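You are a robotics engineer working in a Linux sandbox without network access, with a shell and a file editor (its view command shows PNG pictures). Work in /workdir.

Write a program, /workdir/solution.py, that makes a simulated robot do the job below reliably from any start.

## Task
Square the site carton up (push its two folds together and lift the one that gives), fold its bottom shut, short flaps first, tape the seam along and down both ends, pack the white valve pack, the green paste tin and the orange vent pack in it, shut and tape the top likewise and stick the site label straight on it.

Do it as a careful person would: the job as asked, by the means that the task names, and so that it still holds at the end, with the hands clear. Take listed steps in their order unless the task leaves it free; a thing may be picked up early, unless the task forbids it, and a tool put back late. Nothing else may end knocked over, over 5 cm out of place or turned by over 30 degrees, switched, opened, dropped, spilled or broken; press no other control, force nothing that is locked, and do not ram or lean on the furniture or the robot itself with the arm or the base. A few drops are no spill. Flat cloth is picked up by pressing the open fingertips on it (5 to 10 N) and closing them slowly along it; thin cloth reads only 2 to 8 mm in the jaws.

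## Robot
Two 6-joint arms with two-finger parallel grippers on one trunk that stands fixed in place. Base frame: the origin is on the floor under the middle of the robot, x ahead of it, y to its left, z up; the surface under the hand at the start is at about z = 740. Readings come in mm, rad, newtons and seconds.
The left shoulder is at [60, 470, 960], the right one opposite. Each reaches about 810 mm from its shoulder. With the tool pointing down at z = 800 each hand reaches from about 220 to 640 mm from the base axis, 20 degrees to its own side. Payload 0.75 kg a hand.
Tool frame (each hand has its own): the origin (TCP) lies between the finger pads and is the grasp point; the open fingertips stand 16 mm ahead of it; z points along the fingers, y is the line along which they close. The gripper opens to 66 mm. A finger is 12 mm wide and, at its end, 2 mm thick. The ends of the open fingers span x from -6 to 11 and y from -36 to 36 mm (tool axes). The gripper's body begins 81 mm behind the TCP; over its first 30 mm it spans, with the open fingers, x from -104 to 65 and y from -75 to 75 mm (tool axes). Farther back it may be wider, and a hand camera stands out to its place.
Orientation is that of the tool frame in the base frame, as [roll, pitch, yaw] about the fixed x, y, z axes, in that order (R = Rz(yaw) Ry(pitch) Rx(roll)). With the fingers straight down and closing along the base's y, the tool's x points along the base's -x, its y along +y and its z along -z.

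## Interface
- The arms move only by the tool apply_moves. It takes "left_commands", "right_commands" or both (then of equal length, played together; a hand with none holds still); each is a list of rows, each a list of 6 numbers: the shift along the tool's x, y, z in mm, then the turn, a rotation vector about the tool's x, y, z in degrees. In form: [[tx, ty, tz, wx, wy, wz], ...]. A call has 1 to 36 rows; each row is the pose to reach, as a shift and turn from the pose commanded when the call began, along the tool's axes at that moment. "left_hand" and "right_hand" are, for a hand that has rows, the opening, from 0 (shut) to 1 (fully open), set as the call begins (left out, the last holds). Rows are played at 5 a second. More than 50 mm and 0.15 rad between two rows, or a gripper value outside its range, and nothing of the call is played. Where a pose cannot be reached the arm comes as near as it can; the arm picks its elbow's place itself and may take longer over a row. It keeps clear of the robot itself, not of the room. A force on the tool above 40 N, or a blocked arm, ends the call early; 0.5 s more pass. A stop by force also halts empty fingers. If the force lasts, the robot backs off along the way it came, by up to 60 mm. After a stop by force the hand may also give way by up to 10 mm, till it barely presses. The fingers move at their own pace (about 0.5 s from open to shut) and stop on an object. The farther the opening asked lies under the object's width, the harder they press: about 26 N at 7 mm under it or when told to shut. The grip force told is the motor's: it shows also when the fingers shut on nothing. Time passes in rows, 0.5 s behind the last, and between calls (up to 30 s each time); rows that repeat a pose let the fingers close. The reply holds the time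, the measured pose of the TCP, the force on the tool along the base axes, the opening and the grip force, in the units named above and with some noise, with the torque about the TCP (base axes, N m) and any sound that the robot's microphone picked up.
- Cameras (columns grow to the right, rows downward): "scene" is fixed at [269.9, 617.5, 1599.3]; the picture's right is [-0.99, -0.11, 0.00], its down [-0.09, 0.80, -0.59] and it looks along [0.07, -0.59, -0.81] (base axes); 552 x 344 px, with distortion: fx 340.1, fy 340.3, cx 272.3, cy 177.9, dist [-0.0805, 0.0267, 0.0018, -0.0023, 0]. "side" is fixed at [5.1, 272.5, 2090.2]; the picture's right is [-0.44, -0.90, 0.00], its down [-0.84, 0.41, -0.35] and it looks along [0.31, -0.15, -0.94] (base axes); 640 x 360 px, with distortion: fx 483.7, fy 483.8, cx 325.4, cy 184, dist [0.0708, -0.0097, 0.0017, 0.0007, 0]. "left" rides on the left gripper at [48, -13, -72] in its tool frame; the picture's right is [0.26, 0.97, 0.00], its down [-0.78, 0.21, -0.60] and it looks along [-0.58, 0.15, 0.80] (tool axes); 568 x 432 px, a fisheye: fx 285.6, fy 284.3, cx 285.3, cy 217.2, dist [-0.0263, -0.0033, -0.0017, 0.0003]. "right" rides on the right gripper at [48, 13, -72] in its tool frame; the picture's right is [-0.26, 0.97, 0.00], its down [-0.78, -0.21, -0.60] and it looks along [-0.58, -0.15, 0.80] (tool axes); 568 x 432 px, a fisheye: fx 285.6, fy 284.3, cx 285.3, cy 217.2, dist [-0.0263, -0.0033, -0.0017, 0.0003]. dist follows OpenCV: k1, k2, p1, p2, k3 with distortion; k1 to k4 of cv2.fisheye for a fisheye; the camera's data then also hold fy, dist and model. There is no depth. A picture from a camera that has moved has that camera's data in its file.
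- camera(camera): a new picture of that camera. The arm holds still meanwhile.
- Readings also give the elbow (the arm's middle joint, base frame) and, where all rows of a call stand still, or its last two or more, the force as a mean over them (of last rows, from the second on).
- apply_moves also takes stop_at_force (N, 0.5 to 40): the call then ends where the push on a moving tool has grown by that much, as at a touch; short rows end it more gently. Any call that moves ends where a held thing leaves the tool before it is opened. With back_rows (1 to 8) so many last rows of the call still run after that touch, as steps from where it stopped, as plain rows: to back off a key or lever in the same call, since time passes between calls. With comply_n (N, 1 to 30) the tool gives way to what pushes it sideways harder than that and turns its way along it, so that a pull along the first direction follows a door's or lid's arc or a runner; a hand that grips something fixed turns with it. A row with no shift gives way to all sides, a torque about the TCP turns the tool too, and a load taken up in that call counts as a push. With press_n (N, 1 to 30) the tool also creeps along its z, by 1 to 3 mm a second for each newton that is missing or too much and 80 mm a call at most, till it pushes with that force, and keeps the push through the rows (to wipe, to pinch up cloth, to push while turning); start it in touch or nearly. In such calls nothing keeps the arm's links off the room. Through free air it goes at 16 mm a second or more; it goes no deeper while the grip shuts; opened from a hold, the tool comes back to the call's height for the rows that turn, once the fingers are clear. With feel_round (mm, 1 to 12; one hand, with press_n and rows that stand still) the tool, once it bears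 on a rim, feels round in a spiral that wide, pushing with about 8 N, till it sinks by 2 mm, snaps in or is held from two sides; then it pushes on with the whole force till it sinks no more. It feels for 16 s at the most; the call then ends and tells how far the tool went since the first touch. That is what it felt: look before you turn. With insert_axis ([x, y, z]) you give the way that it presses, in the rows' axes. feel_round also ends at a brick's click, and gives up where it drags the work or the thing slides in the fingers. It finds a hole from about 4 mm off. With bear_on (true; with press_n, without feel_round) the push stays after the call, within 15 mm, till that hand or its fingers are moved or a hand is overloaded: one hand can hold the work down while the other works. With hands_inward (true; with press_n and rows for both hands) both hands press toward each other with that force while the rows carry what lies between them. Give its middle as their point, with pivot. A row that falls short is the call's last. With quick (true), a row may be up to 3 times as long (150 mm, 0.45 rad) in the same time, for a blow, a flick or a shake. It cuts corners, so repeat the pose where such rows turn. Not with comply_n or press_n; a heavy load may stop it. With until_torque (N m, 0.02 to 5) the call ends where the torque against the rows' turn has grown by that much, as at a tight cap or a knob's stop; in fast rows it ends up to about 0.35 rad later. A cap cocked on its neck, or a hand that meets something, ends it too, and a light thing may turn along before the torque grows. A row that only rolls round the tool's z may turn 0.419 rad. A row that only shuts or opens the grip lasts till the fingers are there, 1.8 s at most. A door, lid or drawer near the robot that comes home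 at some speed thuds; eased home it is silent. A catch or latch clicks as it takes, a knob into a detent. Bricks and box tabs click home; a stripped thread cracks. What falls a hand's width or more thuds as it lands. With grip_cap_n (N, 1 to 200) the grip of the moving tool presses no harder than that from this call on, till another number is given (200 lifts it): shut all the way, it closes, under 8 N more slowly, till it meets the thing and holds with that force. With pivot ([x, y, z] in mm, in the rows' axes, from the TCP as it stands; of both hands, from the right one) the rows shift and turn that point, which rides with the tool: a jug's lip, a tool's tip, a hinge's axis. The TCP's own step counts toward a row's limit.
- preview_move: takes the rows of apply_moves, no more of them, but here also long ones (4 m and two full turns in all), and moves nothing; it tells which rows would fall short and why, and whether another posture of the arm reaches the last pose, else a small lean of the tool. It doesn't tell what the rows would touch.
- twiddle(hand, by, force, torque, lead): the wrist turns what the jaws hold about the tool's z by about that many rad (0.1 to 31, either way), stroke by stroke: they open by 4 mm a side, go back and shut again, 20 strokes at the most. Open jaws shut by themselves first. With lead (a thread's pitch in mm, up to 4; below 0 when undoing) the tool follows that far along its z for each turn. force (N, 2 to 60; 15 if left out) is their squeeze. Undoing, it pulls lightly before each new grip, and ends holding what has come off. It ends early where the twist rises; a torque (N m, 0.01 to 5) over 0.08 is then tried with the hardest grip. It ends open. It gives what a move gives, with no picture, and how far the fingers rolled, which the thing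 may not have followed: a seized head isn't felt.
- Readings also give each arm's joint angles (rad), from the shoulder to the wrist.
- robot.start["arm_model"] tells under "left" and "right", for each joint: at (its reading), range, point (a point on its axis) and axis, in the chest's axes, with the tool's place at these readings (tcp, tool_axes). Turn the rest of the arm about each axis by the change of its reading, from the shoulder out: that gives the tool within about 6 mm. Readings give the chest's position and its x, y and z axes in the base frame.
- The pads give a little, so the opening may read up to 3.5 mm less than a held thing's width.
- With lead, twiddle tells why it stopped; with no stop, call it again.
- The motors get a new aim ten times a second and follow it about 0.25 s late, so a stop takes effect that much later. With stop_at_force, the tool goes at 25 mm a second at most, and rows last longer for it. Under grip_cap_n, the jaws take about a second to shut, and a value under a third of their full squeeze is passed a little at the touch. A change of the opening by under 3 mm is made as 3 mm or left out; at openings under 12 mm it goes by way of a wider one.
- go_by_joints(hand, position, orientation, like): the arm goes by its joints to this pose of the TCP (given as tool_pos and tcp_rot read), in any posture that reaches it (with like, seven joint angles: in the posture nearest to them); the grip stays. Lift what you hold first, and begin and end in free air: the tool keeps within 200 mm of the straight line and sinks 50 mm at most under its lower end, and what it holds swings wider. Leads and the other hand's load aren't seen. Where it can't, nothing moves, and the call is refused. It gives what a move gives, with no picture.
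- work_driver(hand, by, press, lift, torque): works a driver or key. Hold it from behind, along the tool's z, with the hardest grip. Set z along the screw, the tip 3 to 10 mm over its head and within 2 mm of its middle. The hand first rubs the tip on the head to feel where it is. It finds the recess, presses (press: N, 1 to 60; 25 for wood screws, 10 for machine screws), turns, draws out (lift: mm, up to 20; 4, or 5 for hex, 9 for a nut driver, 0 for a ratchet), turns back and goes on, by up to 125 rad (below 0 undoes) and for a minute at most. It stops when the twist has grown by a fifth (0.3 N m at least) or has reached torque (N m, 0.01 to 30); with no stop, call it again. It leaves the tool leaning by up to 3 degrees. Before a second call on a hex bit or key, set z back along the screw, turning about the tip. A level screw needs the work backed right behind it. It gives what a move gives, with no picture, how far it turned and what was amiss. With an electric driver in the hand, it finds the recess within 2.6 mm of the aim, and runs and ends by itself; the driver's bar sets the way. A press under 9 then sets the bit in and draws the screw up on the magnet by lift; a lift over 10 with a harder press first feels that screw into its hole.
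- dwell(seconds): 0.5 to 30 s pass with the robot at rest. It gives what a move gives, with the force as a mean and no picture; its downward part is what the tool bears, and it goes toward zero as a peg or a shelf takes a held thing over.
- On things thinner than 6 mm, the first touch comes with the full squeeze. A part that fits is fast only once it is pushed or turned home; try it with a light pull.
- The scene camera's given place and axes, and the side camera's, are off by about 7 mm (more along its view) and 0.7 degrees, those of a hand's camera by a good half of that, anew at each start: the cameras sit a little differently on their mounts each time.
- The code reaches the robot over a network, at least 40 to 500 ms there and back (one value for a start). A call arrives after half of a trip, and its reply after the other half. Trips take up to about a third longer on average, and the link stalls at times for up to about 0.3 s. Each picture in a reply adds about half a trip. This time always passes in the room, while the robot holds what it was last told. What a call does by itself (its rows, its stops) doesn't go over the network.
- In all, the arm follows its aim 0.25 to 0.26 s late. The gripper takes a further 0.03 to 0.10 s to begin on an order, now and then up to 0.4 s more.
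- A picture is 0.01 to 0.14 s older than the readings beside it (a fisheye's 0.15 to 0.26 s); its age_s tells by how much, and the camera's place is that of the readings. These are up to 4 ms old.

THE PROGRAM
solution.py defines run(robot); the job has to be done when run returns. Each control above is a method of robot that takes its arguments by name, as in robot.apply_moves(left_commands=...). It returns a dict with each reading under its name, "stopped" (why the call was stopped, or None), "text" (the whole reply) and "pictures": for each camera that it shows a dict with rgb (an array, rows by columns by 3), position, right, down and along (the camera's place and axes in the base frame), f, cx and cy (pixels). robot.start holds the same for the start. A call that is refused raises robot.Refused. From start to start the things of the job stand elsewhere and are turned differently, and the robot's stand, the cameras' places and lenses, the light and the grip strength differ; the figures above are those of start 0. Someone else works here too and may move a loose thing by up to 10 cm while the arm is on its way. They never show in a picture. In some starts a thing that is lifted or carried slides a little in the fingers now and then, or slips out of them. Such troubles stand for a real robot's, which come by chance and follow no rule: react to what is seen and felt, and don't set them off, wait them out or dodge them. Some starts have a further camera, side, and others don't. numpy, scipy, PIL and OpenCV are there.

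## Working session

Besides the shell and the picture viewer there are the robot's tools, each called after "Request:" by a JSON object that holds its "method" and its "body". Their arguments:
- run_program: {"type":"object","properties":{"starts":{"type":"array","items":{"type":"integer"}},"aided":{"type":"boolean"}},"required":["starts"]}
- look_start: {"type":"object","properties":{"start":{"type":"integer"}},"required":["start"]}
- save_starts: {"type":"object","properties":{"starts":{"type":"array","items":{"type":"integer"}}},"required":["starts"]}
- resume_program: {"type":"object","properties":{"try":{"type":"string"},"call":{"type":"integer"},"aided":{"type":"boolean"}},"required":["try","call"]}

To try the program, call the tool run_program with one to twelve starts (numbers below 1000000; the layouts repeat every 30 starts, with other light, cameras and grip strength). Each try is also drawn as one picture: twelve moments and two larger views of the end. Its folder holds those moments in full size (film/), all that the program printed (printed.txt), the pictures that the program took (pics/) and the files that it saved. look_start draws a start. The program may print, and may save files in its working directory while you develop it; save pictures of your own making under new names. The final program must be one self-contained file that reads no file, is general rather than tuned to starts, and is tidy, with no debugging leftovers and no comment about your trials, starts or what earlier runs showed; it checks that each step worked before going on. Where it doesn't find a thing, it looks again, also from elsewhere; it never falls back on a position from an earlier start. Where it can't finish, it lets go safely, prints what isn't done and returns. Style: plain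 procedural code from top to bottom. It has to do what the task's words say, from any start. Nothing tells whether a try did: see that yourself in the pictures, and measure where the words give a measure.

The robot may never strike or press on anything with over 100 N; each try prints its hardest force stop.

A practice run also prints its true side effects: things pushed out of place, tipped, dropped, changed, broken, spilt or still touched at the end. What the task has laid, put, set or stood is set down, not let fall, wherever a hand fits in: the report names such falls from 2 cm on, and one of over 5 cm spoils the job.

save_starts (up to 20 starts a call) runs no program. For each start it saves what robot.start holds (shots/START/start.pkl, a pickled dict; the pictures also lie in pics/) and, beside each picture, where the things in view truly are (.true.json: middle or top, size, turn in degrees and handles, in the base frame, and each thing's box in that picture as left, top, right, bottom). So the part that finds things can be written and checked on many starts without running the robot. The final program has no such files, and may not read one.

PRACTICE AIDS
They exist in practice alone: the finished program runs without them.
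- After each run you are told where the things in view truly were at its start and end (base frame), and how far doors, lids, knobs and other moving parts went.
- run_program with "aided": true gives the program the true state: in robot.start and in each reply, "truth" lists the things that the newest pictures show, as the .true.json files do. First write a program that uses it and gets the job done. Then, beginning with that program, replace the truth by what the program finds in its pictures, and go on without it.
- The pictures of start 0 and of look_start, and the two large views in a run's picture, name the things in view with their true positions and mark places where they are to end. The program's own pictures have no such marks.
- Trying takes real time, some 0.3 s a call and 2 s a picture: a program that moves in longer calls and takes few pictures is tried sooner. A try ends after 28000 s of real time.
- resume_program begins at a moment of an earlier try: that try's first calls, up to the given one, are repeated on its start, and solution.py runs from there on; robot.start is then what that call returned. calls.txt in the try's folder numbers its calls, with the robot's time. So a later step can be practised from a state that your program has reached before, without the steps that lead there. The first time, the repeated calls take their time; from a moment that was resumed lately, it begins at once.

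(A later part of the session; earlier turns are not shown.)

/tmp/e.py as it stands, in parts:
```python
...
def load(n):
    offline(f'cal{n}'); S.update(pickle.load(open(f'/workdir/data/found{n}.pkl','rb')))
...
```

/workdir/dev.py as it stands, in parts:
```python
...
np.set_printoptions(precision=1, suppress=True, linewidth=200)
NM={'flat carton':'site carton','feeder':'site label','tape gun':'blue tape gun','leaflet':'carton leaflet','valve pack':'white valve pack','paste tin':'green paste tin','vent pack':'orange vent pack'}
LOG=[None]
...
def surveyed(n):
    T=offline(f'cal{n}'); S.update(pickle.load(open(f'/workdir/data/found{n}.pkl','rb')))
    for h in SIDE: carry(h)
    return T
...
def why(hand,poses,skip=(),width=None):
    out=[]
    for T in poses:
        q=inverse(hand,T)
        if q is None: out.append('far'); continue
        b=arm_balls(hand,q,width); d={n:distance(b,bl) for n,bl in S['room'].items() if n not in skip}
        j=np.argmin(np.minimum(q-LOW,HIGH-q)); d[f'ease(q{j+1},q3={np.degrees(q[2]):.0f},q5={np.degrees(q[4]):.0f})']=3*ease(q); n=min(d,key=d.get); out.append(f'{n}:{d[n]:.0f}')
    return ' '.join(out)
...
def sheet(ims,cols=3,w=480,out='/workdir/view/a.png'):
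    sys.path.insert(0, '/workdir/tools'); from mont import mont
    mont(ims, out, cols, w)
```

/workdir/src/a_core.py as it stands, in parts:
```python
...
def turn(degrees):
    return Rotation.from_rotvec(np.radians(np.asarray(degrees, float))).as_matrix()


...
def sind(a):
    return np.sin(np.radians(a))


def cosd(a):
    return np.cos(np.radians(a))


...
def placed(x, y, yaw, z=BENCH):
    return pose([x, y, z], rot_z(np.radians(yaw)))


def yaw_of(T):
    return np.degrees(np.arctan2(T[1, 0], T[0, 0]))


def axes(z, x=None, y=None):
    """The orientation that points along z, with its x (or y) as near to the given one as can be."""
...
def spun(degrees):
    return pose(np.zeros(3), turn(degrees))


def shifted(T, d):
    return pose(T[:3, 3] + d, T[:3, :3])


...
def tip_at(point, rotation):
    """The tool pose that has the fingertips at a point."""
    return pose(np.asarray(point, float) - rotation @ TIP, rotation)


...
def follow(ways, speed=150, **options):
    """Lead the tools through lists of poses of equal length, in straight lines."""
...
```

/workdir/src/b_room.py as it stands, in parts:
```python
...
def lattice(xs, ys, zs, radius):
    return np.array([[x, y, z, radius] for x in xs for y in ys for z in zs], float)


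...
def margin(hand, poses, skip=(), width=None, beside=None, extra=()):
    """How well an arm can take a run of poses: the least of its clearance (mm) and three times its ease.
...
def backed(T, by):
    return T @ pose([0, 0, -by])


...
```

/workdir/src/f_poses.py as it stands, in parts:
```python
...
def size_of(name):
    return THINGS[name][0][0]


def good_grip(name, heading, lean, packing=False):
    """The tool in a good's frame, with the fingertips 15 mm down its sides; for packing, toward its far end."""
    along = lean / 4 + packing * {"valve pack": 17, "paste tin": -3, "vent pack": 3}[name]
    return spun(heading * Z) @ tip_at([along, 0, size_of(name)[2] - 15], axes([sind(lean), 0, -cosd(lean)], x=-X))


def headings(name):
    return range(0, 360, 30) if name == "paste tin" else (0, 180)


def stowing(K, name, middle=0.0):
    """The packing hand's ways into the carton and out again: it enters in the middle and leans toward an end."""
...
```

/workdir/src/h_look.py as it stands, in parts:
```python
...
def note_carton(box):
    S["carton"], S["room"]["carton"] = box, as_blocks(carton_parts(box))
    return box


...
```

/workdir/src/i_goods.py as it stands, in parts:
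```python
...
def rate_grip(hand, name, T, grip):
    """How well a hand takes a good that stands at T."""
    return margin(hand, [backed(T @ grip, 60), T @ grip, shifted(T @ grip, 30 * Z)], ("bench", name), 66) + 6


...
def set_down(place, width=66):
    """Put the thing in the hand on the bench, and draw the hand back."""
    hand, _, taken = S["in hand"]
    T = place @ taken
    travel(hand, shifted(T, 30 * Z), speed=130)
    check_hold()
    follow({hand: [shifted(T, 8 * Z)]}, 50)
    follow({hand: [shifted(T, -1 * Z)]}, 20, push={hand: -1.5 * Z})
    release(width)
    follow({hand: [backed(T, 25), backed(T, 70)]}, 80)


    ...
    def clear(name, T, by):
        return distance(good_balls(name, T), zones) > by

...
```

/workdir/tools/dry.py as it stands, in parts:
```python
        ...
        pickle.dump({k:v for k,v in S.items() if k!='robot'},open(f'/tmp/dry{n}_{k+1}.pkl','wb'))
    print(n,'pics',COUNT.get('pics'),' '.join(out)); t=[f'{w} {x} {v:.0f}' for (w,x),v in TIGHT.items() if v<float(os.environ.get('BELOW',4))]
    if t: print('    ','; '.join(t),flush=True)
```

```bash
cd /workdir && python - <<'EOF'
p='src/i_goods.py'; s=open(p).read()
s=s.replace("follow({hand: [backed(T, 25), backed(T, 70)]}, 80)","follow({hand: [shifted(T, 65 * Z)]}, 70)")
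open(p,'w').write(s)
p='tools/dry.py'; s=open(p).read()
s=s.replace("if v<float(os.environ.get('BELOW',4))]","if v<float(os.environ.get('BELOW',4)) and not(x[2:]=='carton' and w.split('/')[-1] in('fold_short','carry_carton','pack','square_up'))]")
open(p,'w').write(s)
EOF
(timeout 570 python tools/dry.py $(seq 0 14) > /tmp/d1.txt 2>&1 &  timeout 570 python tools/dry.py $(seq 15 29) > /tmp/d2.txt 2>&1; wait); cat /tmp/d1.txt /tmp/d2.txt | cut -c1-330
```

```text
0 pics 87 1:148/12 2:27/0 3:131/1 4:130/1 5:68/2 6:94/1 7:72/2 8:63/1 9:126/1 10:131/1 11:121/1 12:26/0 13:6/0
     take_gun/travel r:stand 4; gun_aside/take_gun r:stand -5; lay_gun/travel r:stand -4; set_down/travel r:stand -5; lay_gun/set_down r:stand -5
1 pics 80 1:134/5 2:28/0 3:120/1 4:129/1 5:69/2 6:64/0 7:69/1 8:65/1 9:131/1 10:126/1 11:119/0 12:23/0 13:6/0
2 pics 85 1:139/1 2:28/0 3:134/1 4:127/1 5:67/2 6:92/1 7:70/1 8:62/1 9:126/1 10:133/1 11:125/1 12:21/0 13:6/0
     stand_up/carry_carton arms -3; peer/travel arms -2
3 pics 10 
   FAILED 1 Trouble('the right arm cannot reach along its way') solved:308 < travel:139 < take_gun:104 < gun_aside:160 < prepare_squaring:48 < square:6 < <module>:36
4 pics 83 1:117/2 2:27/0 3:120/1 4:131/1 5:69/2 6:108/1 7:68/1 8:62/1 9:130/1 10:134/1 11:119/0 12:26/0 13:6/0
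     gun_aside/take_gun r:stand -2; lay_gun/travel r:stand -1; set_down/travel r:stand -2; lay_gun/set_down r:stand -2
5 pics 77 1:104/5 2:27/0 3:125/1 4:140/1 5:68/2 6:93/1 7:74/3 8:63/1 9:130/1 10:139/1 11:120/0 12:0/0 13:4/0
6 pics 81 1:125/19 2:28/0 3:127/1 4:129/2 5:69/2 6:93/1 7:70/2 8:77/1 9:130/1 10:131/1 11:124/1 12:0/0 13:4/0
     stand_up/carry_carton arms 1
7 pics 80 1:94/2 2:27/0 3:127/1 4:127/1 5:67/2 6:88/1 7:72/3 8:63/1 9:130/2 10:128/1 11:119/0 12:22/0 13:6/0
8 pics 41 1:117/1 2:27/0 3:130/1 4:128/1 5:69/2 
   FAILED 6 Trouble('the valve pack cannot be brought within reach') pack:41 < <lambda>:23 < <module>:36
     turn_over r:carton -3
9 pics 83 1:123/1 2:28/0 3:119/1 4:127/2 5:69/2 6:100/1 7:63/1 8:67/2 9:127/1 10:131/1 11:125/1 12:22/0 13:6/0
     stand_up/carry_carton arms 2
10 pics 83 1:119/1 2:26/0 3:129/1 4:130/2 5:69/1 6:93/1 7:74/2 8:69/1 9:127/1 10:129/1 11:121/1 12:22/0 13:6/0
11 pics 83 1:141/3 2:27/0 3:127/1 4:129/1 5:69/2 6:93/1 7:70/2 8:65/1 9:126/1 10:134/1 11:119/0 12:26/0 13:6/0
     take_gun/travel r:stand 3; gun_aside/take_gun r:stand -9; lay_gun/travel r:stand -7; stand_up/carry_carton arms -19; set_down/travel r:stand -9; lay_gun/set_down r:stand -9; park/travel r:stand 3
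12 pics 40 1:104/1 2:28/0 3:126/1 4:131/1 5:69/2 
   FAILED 6 Trouble('the valve pack cannot be brought within reach') pack:41 < <lambda>:23 < <module>:36
13 pics 41 1:126/1 2:30/0 3:127/1 4:126/2 5:68/1 
   FAILED 6 Trouble('the valve pack cannot be brought within reach') pack:41 < <lambda>:23 < <module>:36
     stand_up/carry_carton arms -20; peer/travel arms -11
14 pics 46 1:114/3 2:27/0 3:123/1 4:131/1 5:69/2 6:91/1 
   FAILED 7 Trouble('the paste tin cannot be brought within reach') pack:41 < <lambda>:23 < <module>:36
15 pics 83 1:133/1 2:27/0 3:134/1 4:134/1 5:68/2 6:89/1 7:67/1 8:64/1 9:130/1 10:133/1 11:121/1 12:40/0 13:7/0
16 pics 91 1:176/20 2:27/0 3:120/1 4:130/1 5:69/2 6:97/1 7:79/7 8:58/0 9:129/1 10:128/1 11:119/0 12:26/0 13:6/0
17 pics 7 
   FAILED 1 Trouble("the goods cannot be moved out of the carton's way") make_room:98 < prepare_squaring:47 < square:6 < <module>:36
18 pics 83 1:128/2 2:27/0 3:130/1 4:128/1 5:69/2 6:98/2 7:92/11 8:62/0 9:126/1 10:132/1 11:120/0 12:23/0 13:6/0
19 pics 83 1:128/2 2:28/0 3:131/1 4:130/1 5:68/2 6:102/2 7:70/1 8:61/1 9:130/1 10:127/1 11:120/0 12:22/0 13:6/0
20 pics 9 
   FAILED 1 Trouble("the goods cannot be moved out of the carton's way") make_room:98 < prepare_squaring:47 < square:6 < <module>:36
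21 pics 52 1:199/11 2:28/0 3:120/1 4:128/1 5:69/4 
   FAILED 6 Trouble('the valve pack cannot be brought within reach') pack:41 < <lambda>:23 < <module>:36
     stand_up/carry_carton arms -27; peer/travel arms -20
22 pics 86 1:148/2 2:27/0 3:120/1 4:129/2 5:68/1 6:92/1 7:67/2 8:62/1 9:129/1 10:128/1 11:120/1 12:22/0 13:6/0
23 pics 31 1:51/0 2:27/0 3:130/1 4:122/1 5:68/1 
   FAILED 6 Trouble('the valve pack cannot be brought within reach') pack:41 < <lambda>:23 < <module>:36
     tape_seam/take_gun r:ease 3; tape_seam/ease_off l:ease 4; lay_gun/set_down r:ease 3; turn_over r:carton -3
24 pics 83 1:119/3 2:27/0 3:124/1 4:126/2 5:69/1 6:88/4 7:71/2 8:69/1 9:126/1 10:128/1 11:117/0 12:21/0 13:6/0
     stand_up/carry_carton arms -26
25 pics 4 
   FAILED 1 Trouble("the goods cannot be moved out of the carton's way") make_room:98 < prepare_squaring:47 < square:6 < <module>:36
26 pics 87 1:156/13 2:29/0 3:121/1 4:128/1 5:69/2 6:90/1 7:68/1 8:65/1 9:131/1 10:126/1 11:125/1 12:22/0 13:6/0
     stand_up/carry_carton arms -1; peer/travel arms 1
27 pics 77 1:99/1 2:28/0 3:122/1 4:129/2 5:69/1 6:106/4 7:77/3 8:63/1 9:130/1 10:131/1 11:119/0 12:0/0 13:4/0
28 pics 83 1:124/1 2:27/0 3:131/1 4:127/1 5:67/2 6:89/1 7:71/2 8:68/1 9:131/1 10:128/1 11:119/0 12:22/0 13:6/0
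29 pics 38 1:97/3 2:28/0 3:130/1 4:128/1 5:69/2 
   FAILED 6 Trouble('the valve pack cannot be brought within reach') pack:41 < <lambda>:23 < <module>:36
```

```bash
cd /workdir && cat > /tmp/t2.py <<'EOF'
import sys; sys.path.insert(0,'/workdir')
from dev import *
for n in range(30):
    S.clear(); surveyed(n); G=S['at']['tape gun']
    s=f"{n:2d} edge {S['edge']:.0f} left {S['left edge']:.0f} gun {G[:2,3].round()} {yaw_of(G):.0f} "+why(R,[shifted(G@GUN_GRIP,z*Z) for z in(0,70)],('bench','tape gun'),54)
    s+=f" feeder {S['at']['feeder'][:2,3].round()}"
    for g in GOODS:
        T=S['at'][g]; r={h:max(rate_grip(h,g,T,good_grip(g,hd,l)) for l in(0,20,35,50) for hd in headings(g)) for h in SIDE}
        s+=f" {g[:2]} {T[0,3]:.0f},{T[1,3]:.0f},{yaw_of(T):.0f} L{r[L]:.0f}R{r[R]:.0f}"
    print(s)
EOF
python /tmp/t2.py
```

```text
 0 edge 194 left 548 gun [ 406. -429.] 15 stand:-5 stand:4 feeder [474. 213.] va 317,155,-93 L58R43 pa 409,371,0 L59R-314 ve 296,370,8 L50R-314
 1 edge 200 left 456 gun [ 478. -482.] 10 stand:62 ease(q5,q3=146,q5=25):50 feeder [498. 122.] va 282,150,-94 L33R21 pa 377,184,0 L48R2 ve 308,48,-36 L32R32
 2 edge 238 left 446 gun [ 463. -562.] 28 stand:73 stand:74 feeder [554.  93.] va 420,43,23 L57R38 pa 294,68,0 L51R41 ve 310,214,43 L92R-64
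 3 edge 244 left 602 gun [ 423. -380.] 10 ease(q4,q3=156,q5=47):-10 ease(q4,q3=158,q5=25):-6 feeder [531. 251.] va 359,182,-12 L27R-314 pa 585,135,-0 L19R-314 ve 321,335,-27 L71R-314
 4 edge 238 left 494 gun [ 414. -482.] 10 stand:-2 stand:5 feeder [529. 146.] va 559,268,-89 L58R-314 pa 314,91,0 L61R55 ve 402,262,18 L69R-314
 5 edge 244 left 504 gun [ 507. -509.] -0 ease(q4,q3=141,q5=34):34 ease(q5,q3=142,q5=20):35 feeder [563. 136.] va 446,148,70 L18R9 pa 533,297,0 L90R-314 ve 309,283,53 L84R-314
 6 edge 292 left 356 gun [ 478. -625.] 10 stand:65 stand:67 feeder [581.   6.] va 357,93,56 L99R51 pa 456,209,-0 L67R-314 ve 563,152,-81 L41R-314
 7 edge 248 left 498 gun [ 460. -466.] 23 stand:59 stand:61 feeder [562. 131.] va 324,172,-49 L81R-314 pa 377,341,-0 L80R-314 ve 458,255,-58 L60R-314
 8 edge 340 left 446 gun [ 517. -534.] 9 ease(q5,q3=133,q5=32):72 ease(q5,q3=135,q5=25):50 feeder [632.  94.] va 440,185,77 L85R-314 pa 504,62,0 L45R32 ve 622,259,41 L38R-314
 9 edge 296 left 350 gun [ 505. -559.] 17 flat carton:62 ease(q5,q3=130,q5=33):74 feeder [581.  -2.] va 387,34,-36 L85R-51 pa 352,194,-0 L97R15 ve 523,142,17 L44R-314
10 edge 296 left 546 gun [ 472. -434.] 10 ease(q4,q3=147,q5=39):34 ease(q4,q3=149,q5=23):45 feeder [584. 196.] va 438,186,-56 L46R-314 pa 558,350,-0 L84R-314 ve 348,297,30 L56R-314
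11 edge 206 left 494 gun [ 391. -497.] 23 stand:-9 stand:3 feeder [499. 126.] va 347,178,1 L16R-314 pa 399,340,0 L121R-314 ve 328,99,89 L51R48
12 edge 290 left 452 gun [ 528. -490.] 1 ease(q4,q3=137,q5=31):29 ease(q5,q3=138,q5=18):29 feeder [590. 102.] va 563,279,-44 L86R-314 pa 472,77,0 L56R34 ve 395,294,-46 L81R-314
13 edge 292 left 356 gun [ 576. -588.] 34 ease(q2,q3=99,q5=43):81 ease(q2,q3=100,q5=47):110 feeder [502.  45.] va 389,-5,1 L47R47 pa 391,224,-0 L67R-314 ve 402,123,61 L13R12
14 edge 248 left 500 gun [ 510. -494.] -9 ease(q4,q3=141,q5=34):8 ease(q4,q3=142,q5=19):24 feeder [516. 146.] va 352,138,15 L29R-47 pa 652,144,-0 L-10R-314 ve 383,226,12 L17R-314
15 edge 242 left 554 gun [ 464. -467.] -9 ease(q4,q3=150,q5=41):29 stand:43 feeder [563. 243.] va 316,243,-81 L67R-314 pa 460,214,0 L42R-314 ve 463,380,57 L67R-314
16 edge 242 left 402 gun [ 439. -549.] 2 stand:19 stand:22 feeder [477. 121.] va 323,12,38 L68R61 pa 436,243,-0 L56R-314 ve 321,177,-76 L55R9
17 edge 296 left 456 gun [ 474. -525.] 10 stand:59 ease(q5,q3=143,q5=28):59 feeder [580. 105.] va 378,66,-40 L58R-314 pa 419,258,0 L108R-314 ve 486,55,-89 L5R14
18 edge 238 left 500 gun [ 438. -433.] 16 stand:28 stand:30 feeder [479. 142.] va 381,285,30 L58R-314 pa 638,159,-0 L12R-314 ve 282,14,72 L17R17
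19 edge 238 left 446 gun [ 510. -495.] 5 flat carton:44 ease(q5,q3=141,q5=20):37 feeder [524. 105.] va 377,49,-78 L36R47 pa 399,209,0 L60R-314 ve 304,236,19 L48R-314
20 edge 292 left 350 gun [ 494. -644.] 1 ease(q5,q3=129,q5=32):73 ease(q5,q3=130,q5=28):60 feeder [522.  49.] va 382,-42,40 L11R52 pa 369,66,-0 L54R40 ve 555,188,-75 L64R-314
21 edge 290 left 350 gun [ 537. -632.] 20 ease(q2,q3=112,q5=38):89 ease(q5,q3=112,q5=40):95 feeder [478.  14.] va 359,56,18 L33R32 pa 525,188,0 L87R-314 ve 378,-47,-35 L22R22
22 edge 292 left 596 gun [ 505. -384.] 27 ease(q5,q3=136,q5=33):74 ease(q5,q3=137,q5=25):50 feeder [610. 232.] va 385,268,-6 L33R-314 pa 326,186,0 L57R20 ve 460,163,27 L38R-314
23 edge 344 left 440 gun [ 543. -542.] -13 ease(q4,q3=133,q5=28):3 ease(q4,q3=134,q5=15):19 feeder [634.  91.] va 565,259,18 L62R-314 pa 422,124,-0 L86R22 ve 535,125,-82 L7R-314
24 edge 286 left 500 gun [ 530. -457.] 20 ease(q5,q3=131,q5=31):70 ease(q5,q3=132,q5=25):51 feeder [612. 102.] va 338,133,-48 L62R-314 pa 535,372,0 L98R-314 ve 458,161,72 L54R-78
25 edge 290 left 450 gun [ 467. -533.] 9 stand:50 stand:52 feeder [579.  97.] va 349,204,1 L76R-314 pa 459,196,-0 L50R-314 ve 460,78,85 L10R15
26 edge 236 left 404 gun [ 453. -512.] 8 stand:36 stand:38 feeder [549.  33.] va 342,201,-64 L68R-314 pa 473,166,-0 L56R-314 ve 310,23,-16 L50R50
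27 edge 296 left 446 gun [ 556. -573.] 6 ease(q5,q3=124,q5=27):58 ease(q5,q3=125,q5=23):44 feeder [596.  97.] va 452,243,-37 L73R-314 pa 619,224,0 L46R-314 ve 450,95,77 L34R28
28 edge 244 left 498 gun [ 514. -494.] 31 ease(q5,q3=125,q5=37):88 ease(q5,q3=126,q5=37):88 feeder [551. 161.] va 353,206,-74 L61R-314 pa 371,309,0 L53R-314 ve 331,80,-88 L71R53
29 edge 206 left 498 gun [ 434. -430.] 10 stand:18 stand:21 feeder [488. 140.] va 402,169,-95 L3R-52 pa 544,273,0 L62R-314 ve 307,187,25 L45R-314
```

```bash
cd /workdir && cat > tools/plan_view.py <<'EOF'
import sys; sys.path.insert(0,'/workdir')
from dev import *
def plan_view(marks=(),title=''):
    im=np.full((330,640,3),255,np.uint8); P=lambda p:(int((600-p[1])/2.1),int((800-p[0])/2.1))
    cv2.rectangle(im,P([800,S['left edge']]),P([S['edge'],S['left edge']-1300]),(200,225,235),-1)
    for name,bl in S['room'].items():
        if name in('bench','stand'): continue
        for back,half in bl:
            c=at(inv(back),lattice(*[[-h,h] for h in half],0)[:,:3]); h=cv2.convexHull(np.array([P(p) for p in c]))
            cv2.polylines(im,[h],True,{'valve pack':(200,100,0),'paste tin':(0,160,0),'vent pack':(0,120,255)}.get(name,(60,60,60)),1)
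    for h in SIDE: cv2.circle(im,P(SHOULDER[h][:3,3]+[70,0,0]),5,(0,0,0),-1)
    for p,c in marks: cv2.circle(im,P(p),2,c,-1)
    cv2.putText(im,title,(3,14),0,.5,(0,0,255),1); return im
EOF
cat > /tmp/t3.py <<'EOF'
import sys; sys.path.insert(0,'/workdir/tools')
from plan_view import *
ims=[]
for n in (8,12,13,21,23,29):
    S.clear(); surveyed(n); S.update(pickle.load(open(f'/tmp/dry{n}_6.pkl','rb'))); note_carton(dict(S['carton'],K=S['work'])); name='valve pack'; marks=[]
    for x,y in product(np.arange(S['edge']+35,600,20),range(-100,220,20)):
        r=max(rate_grip(R,name,placed(x,y,a),good_grip(name,0,25,True)) for a in range(0,360,20))
        if r>8: marks.append(((x,y),(0,0,255) if r>17 else (255,0,255)))
    ims.append(plan_view(marks,str(n)))
sheet(ims,2,640)
EOF
python /tmp/t3.py
```

```text
(no output)
```

View /workdir/view/a.png

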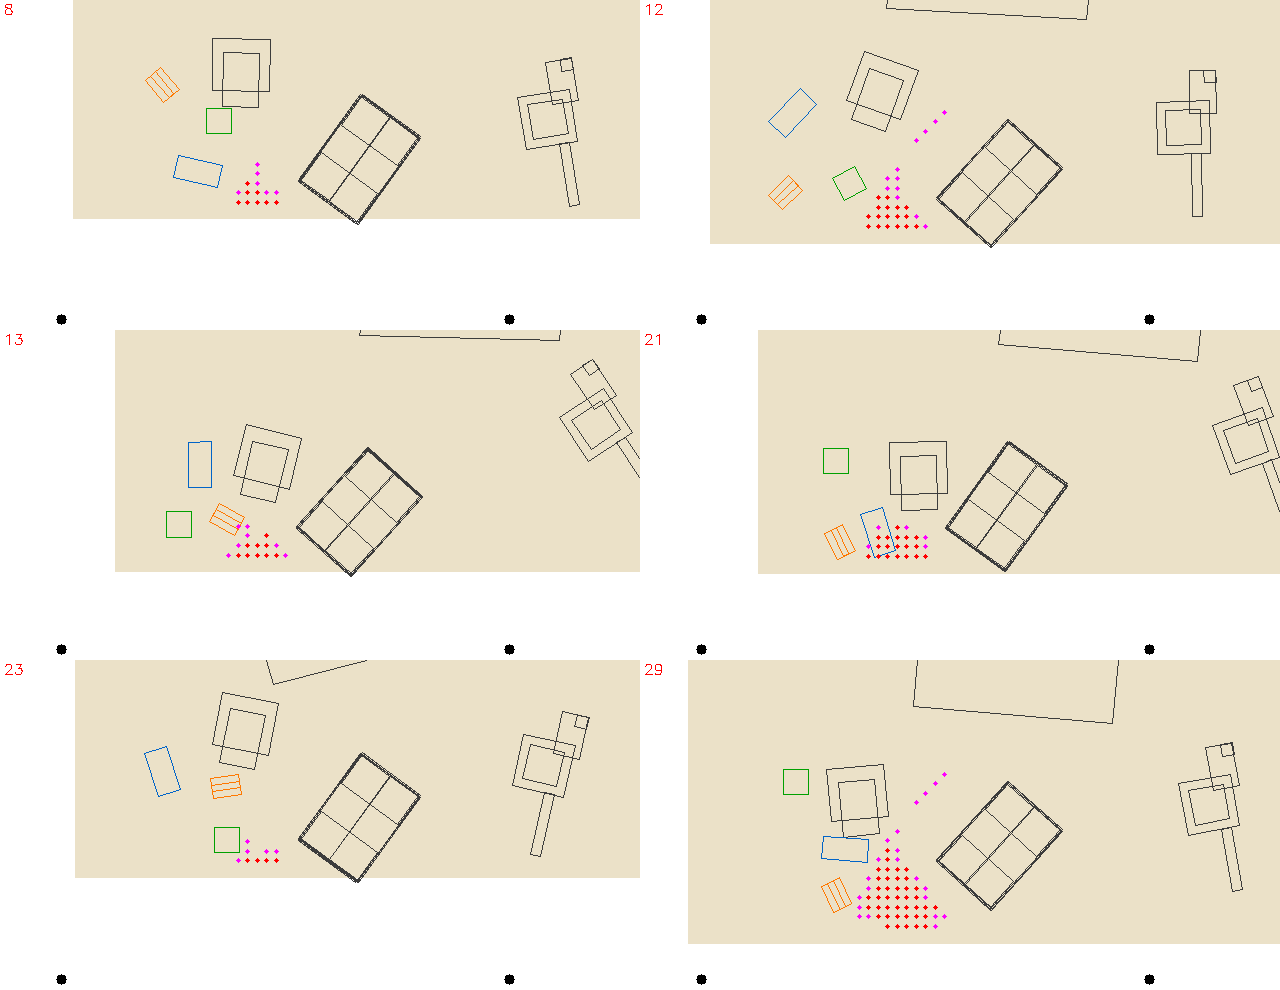

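```bash
cd /workdir && cat > /tmp/t4.py <<'EOF'
import sys; sys.path.insert(0,'/workdir/tools')
from plan_view import *
def gg(name,heading,lean,slide,cam,roll=0):
    return spun(heading*Z)@tip_at([lean/4+slide,0,size_of(name)[2]-15],turn(roll*X)@axes([sind(lean),0,-cosd(lean)],x=-cam*X))
for n,name in ((14,'paste tin'),(18,'paste tin'),(29,'valve pack'),(17,'vent pack'),(23,'vent pack'),(25,'vent pack'),(13,'vent pack'),(20,'valve pack'),(5,'valve pack'),(18,'vent pack'),(11,'valve pack'),(14,'vent pack')):
    S.clear(); surveyed(n); T=S['at'][name]; res=[]; w=min(66,size_of(name)[1]+16)
    for o in product(range(0,360,15) if name=='paste tin' else (0,180),(0,12,24,36,48),{'valve pack':(0,-25,25),'vent pack':(0,-10,10),'paste tin':(0,)}[name],(1,-1),(0,) if name=='paste tin' else (0,-10,10)):
        g=gg(name,*o); r=margin(L,[backed(T@g,60),T@g,shifted(T@g,30*Z)],('bench',name),w); res.append((round(r),o))
    res.sort(key=lambda r:-r[0]); g=gg(name,*res[0][1]); b=[r for r in res if r[1][4]==0][0]
    print(n,name,res[0],why(L,[backed(T@g,60),T@g,shifted(T@g,30*Z)],('bench',name),w),'| no roll',b,'| cam1',[r for r in res if r[1][4]==0 and r[1][3]==1][0])
S.clear(); surveyed(8); S['room'].pop('tape gun'); S['room'].pop('flat carton')
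for x in (400,440,480):
  for y in (-240,-280,-320):
    print(x,y,[round(min(margin(R,stowing(placed(x,y,a,BENCH+HEIGHT/2),nm)[0],MOVABLE,50) for nm in GOODS)) for a in (-20,-36,-50,-70,-90,-110)])
EOF
python /tmp/t4.py
```

```text
14 paste tin (-5, (345, 24, 0, 1, 0)) feeder:13 feeder:-5 ease(q2,q3=28,q5=61):8 | no roll (-5, (345, 24, 0, 1, 0)) | cam1 (-5, (345, 24, 0, 1, 0))
18 paste tin (5, (345, 24, 0, -1, 0)) feeder:30 feeder:5 feeder:29 | no roll (5, (345, 24, 0, -1, 0)) | cam1 (1, (0, 24, 0, 1, 0))
29 valve pack (9, (0, 24, -25, 1, 10)) feeder:35 feeder:12 feeder:9 | no roll (6, (0, 48, -25, -1, 0)) | cam1 (4, (0, 48, -25, 1, 0))
17 vent pack (3, (0, 0, 10, 1, 10)) feeder:25 feeder:3 feeder:11 | no roll (-1, (0, 0, 0, 1, 0)) | cam1 (-1, (0, 0, 0, 1, 0))
23 vent pack (15, (0, 36, -10, 1, 10)) feeder:41 feeder:15 feeder:17 | no roll (10, (0, 36, -10, 1, 0)) | cam1 (10, (0, 36, -10, 1, 0))
25 vent pack (22, (0, 0, -10, -1, -10)) feeder:44 feeder:22 feeder:28 | no roll (9, (0, 12, 0, 1, 0)) | cam1 (9, (0, 12, 0, 1, 0))
13 vent pack (23, (0, 24, -10, -1, -10)) feeder:46 feeder:23 feeder:27 | no roll (17, (180, 36, -10, 1, 0)) | cam1 (17, (180, 36, -10, 1, 0))
20 valve pack (41, (180, 12, 25, 1, 10)) ease(q2,q3=57,q5=63):52 ease(q2,q3=54,q5=59):41 ease(q2,q3=53,q5=62):45 | no roll (4, (180, 24, 0, 1, 0)) | cam1 (4, (180, 24, 0, 1, 0))
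5 valve pack (34, (0, 36, -25, 1, -10)) ease(q2,q3=59,q5=87):50 feeder:35 feeder:34 | no roll (24, (0, 24, -25, -1, 0)) | cam1 (24, (0, 36, -25, 1, 0))
18 vent pack (20, (180, 48, 10, 1, 10)) stand:37 flat carton:20 stand:26 | no roll (17, (180, 12, 10, 1, 0)) | cam1 (17, (180, 12, 10, 1, 0))
11 valve pack (24, (0, 0, 25, 1, -10)) feeder:58 vent pack:24 vent pack:38 | no roll (21, (0, 0, 25, 1, 0)) | cam1 (21, (0, 0, 25, 1, 0))
14 vent pack (21, (0, 0, 0, 1, -10)) valve pack:56 valve pack:21 valve pack:28 | no roll (15, (0, 0, 10, 1, 0)) | cam1 (15, (0, 0, 10, 1, 0))
400 -240 [-66, 7, 11, 16, -64, 10]
400 -280 [-63, -54, 9, 5, -58, -51]
400 -320 [-53, -63, 11, -54, 2, -61]
440 -240 [-53, 8, 25, 25, -50, 12]
440 -280 [-53, -54, 21, 16, 1, -51]
440 -320 [3, -65, 10, 9, 8, -62]
480 -240 [12, 15, 29, 29, 14, 19]
480 -280 [10, 5, 25, 28, 14, 7]
480 -320 [14, -53, 13, 22, 17, -52]
```

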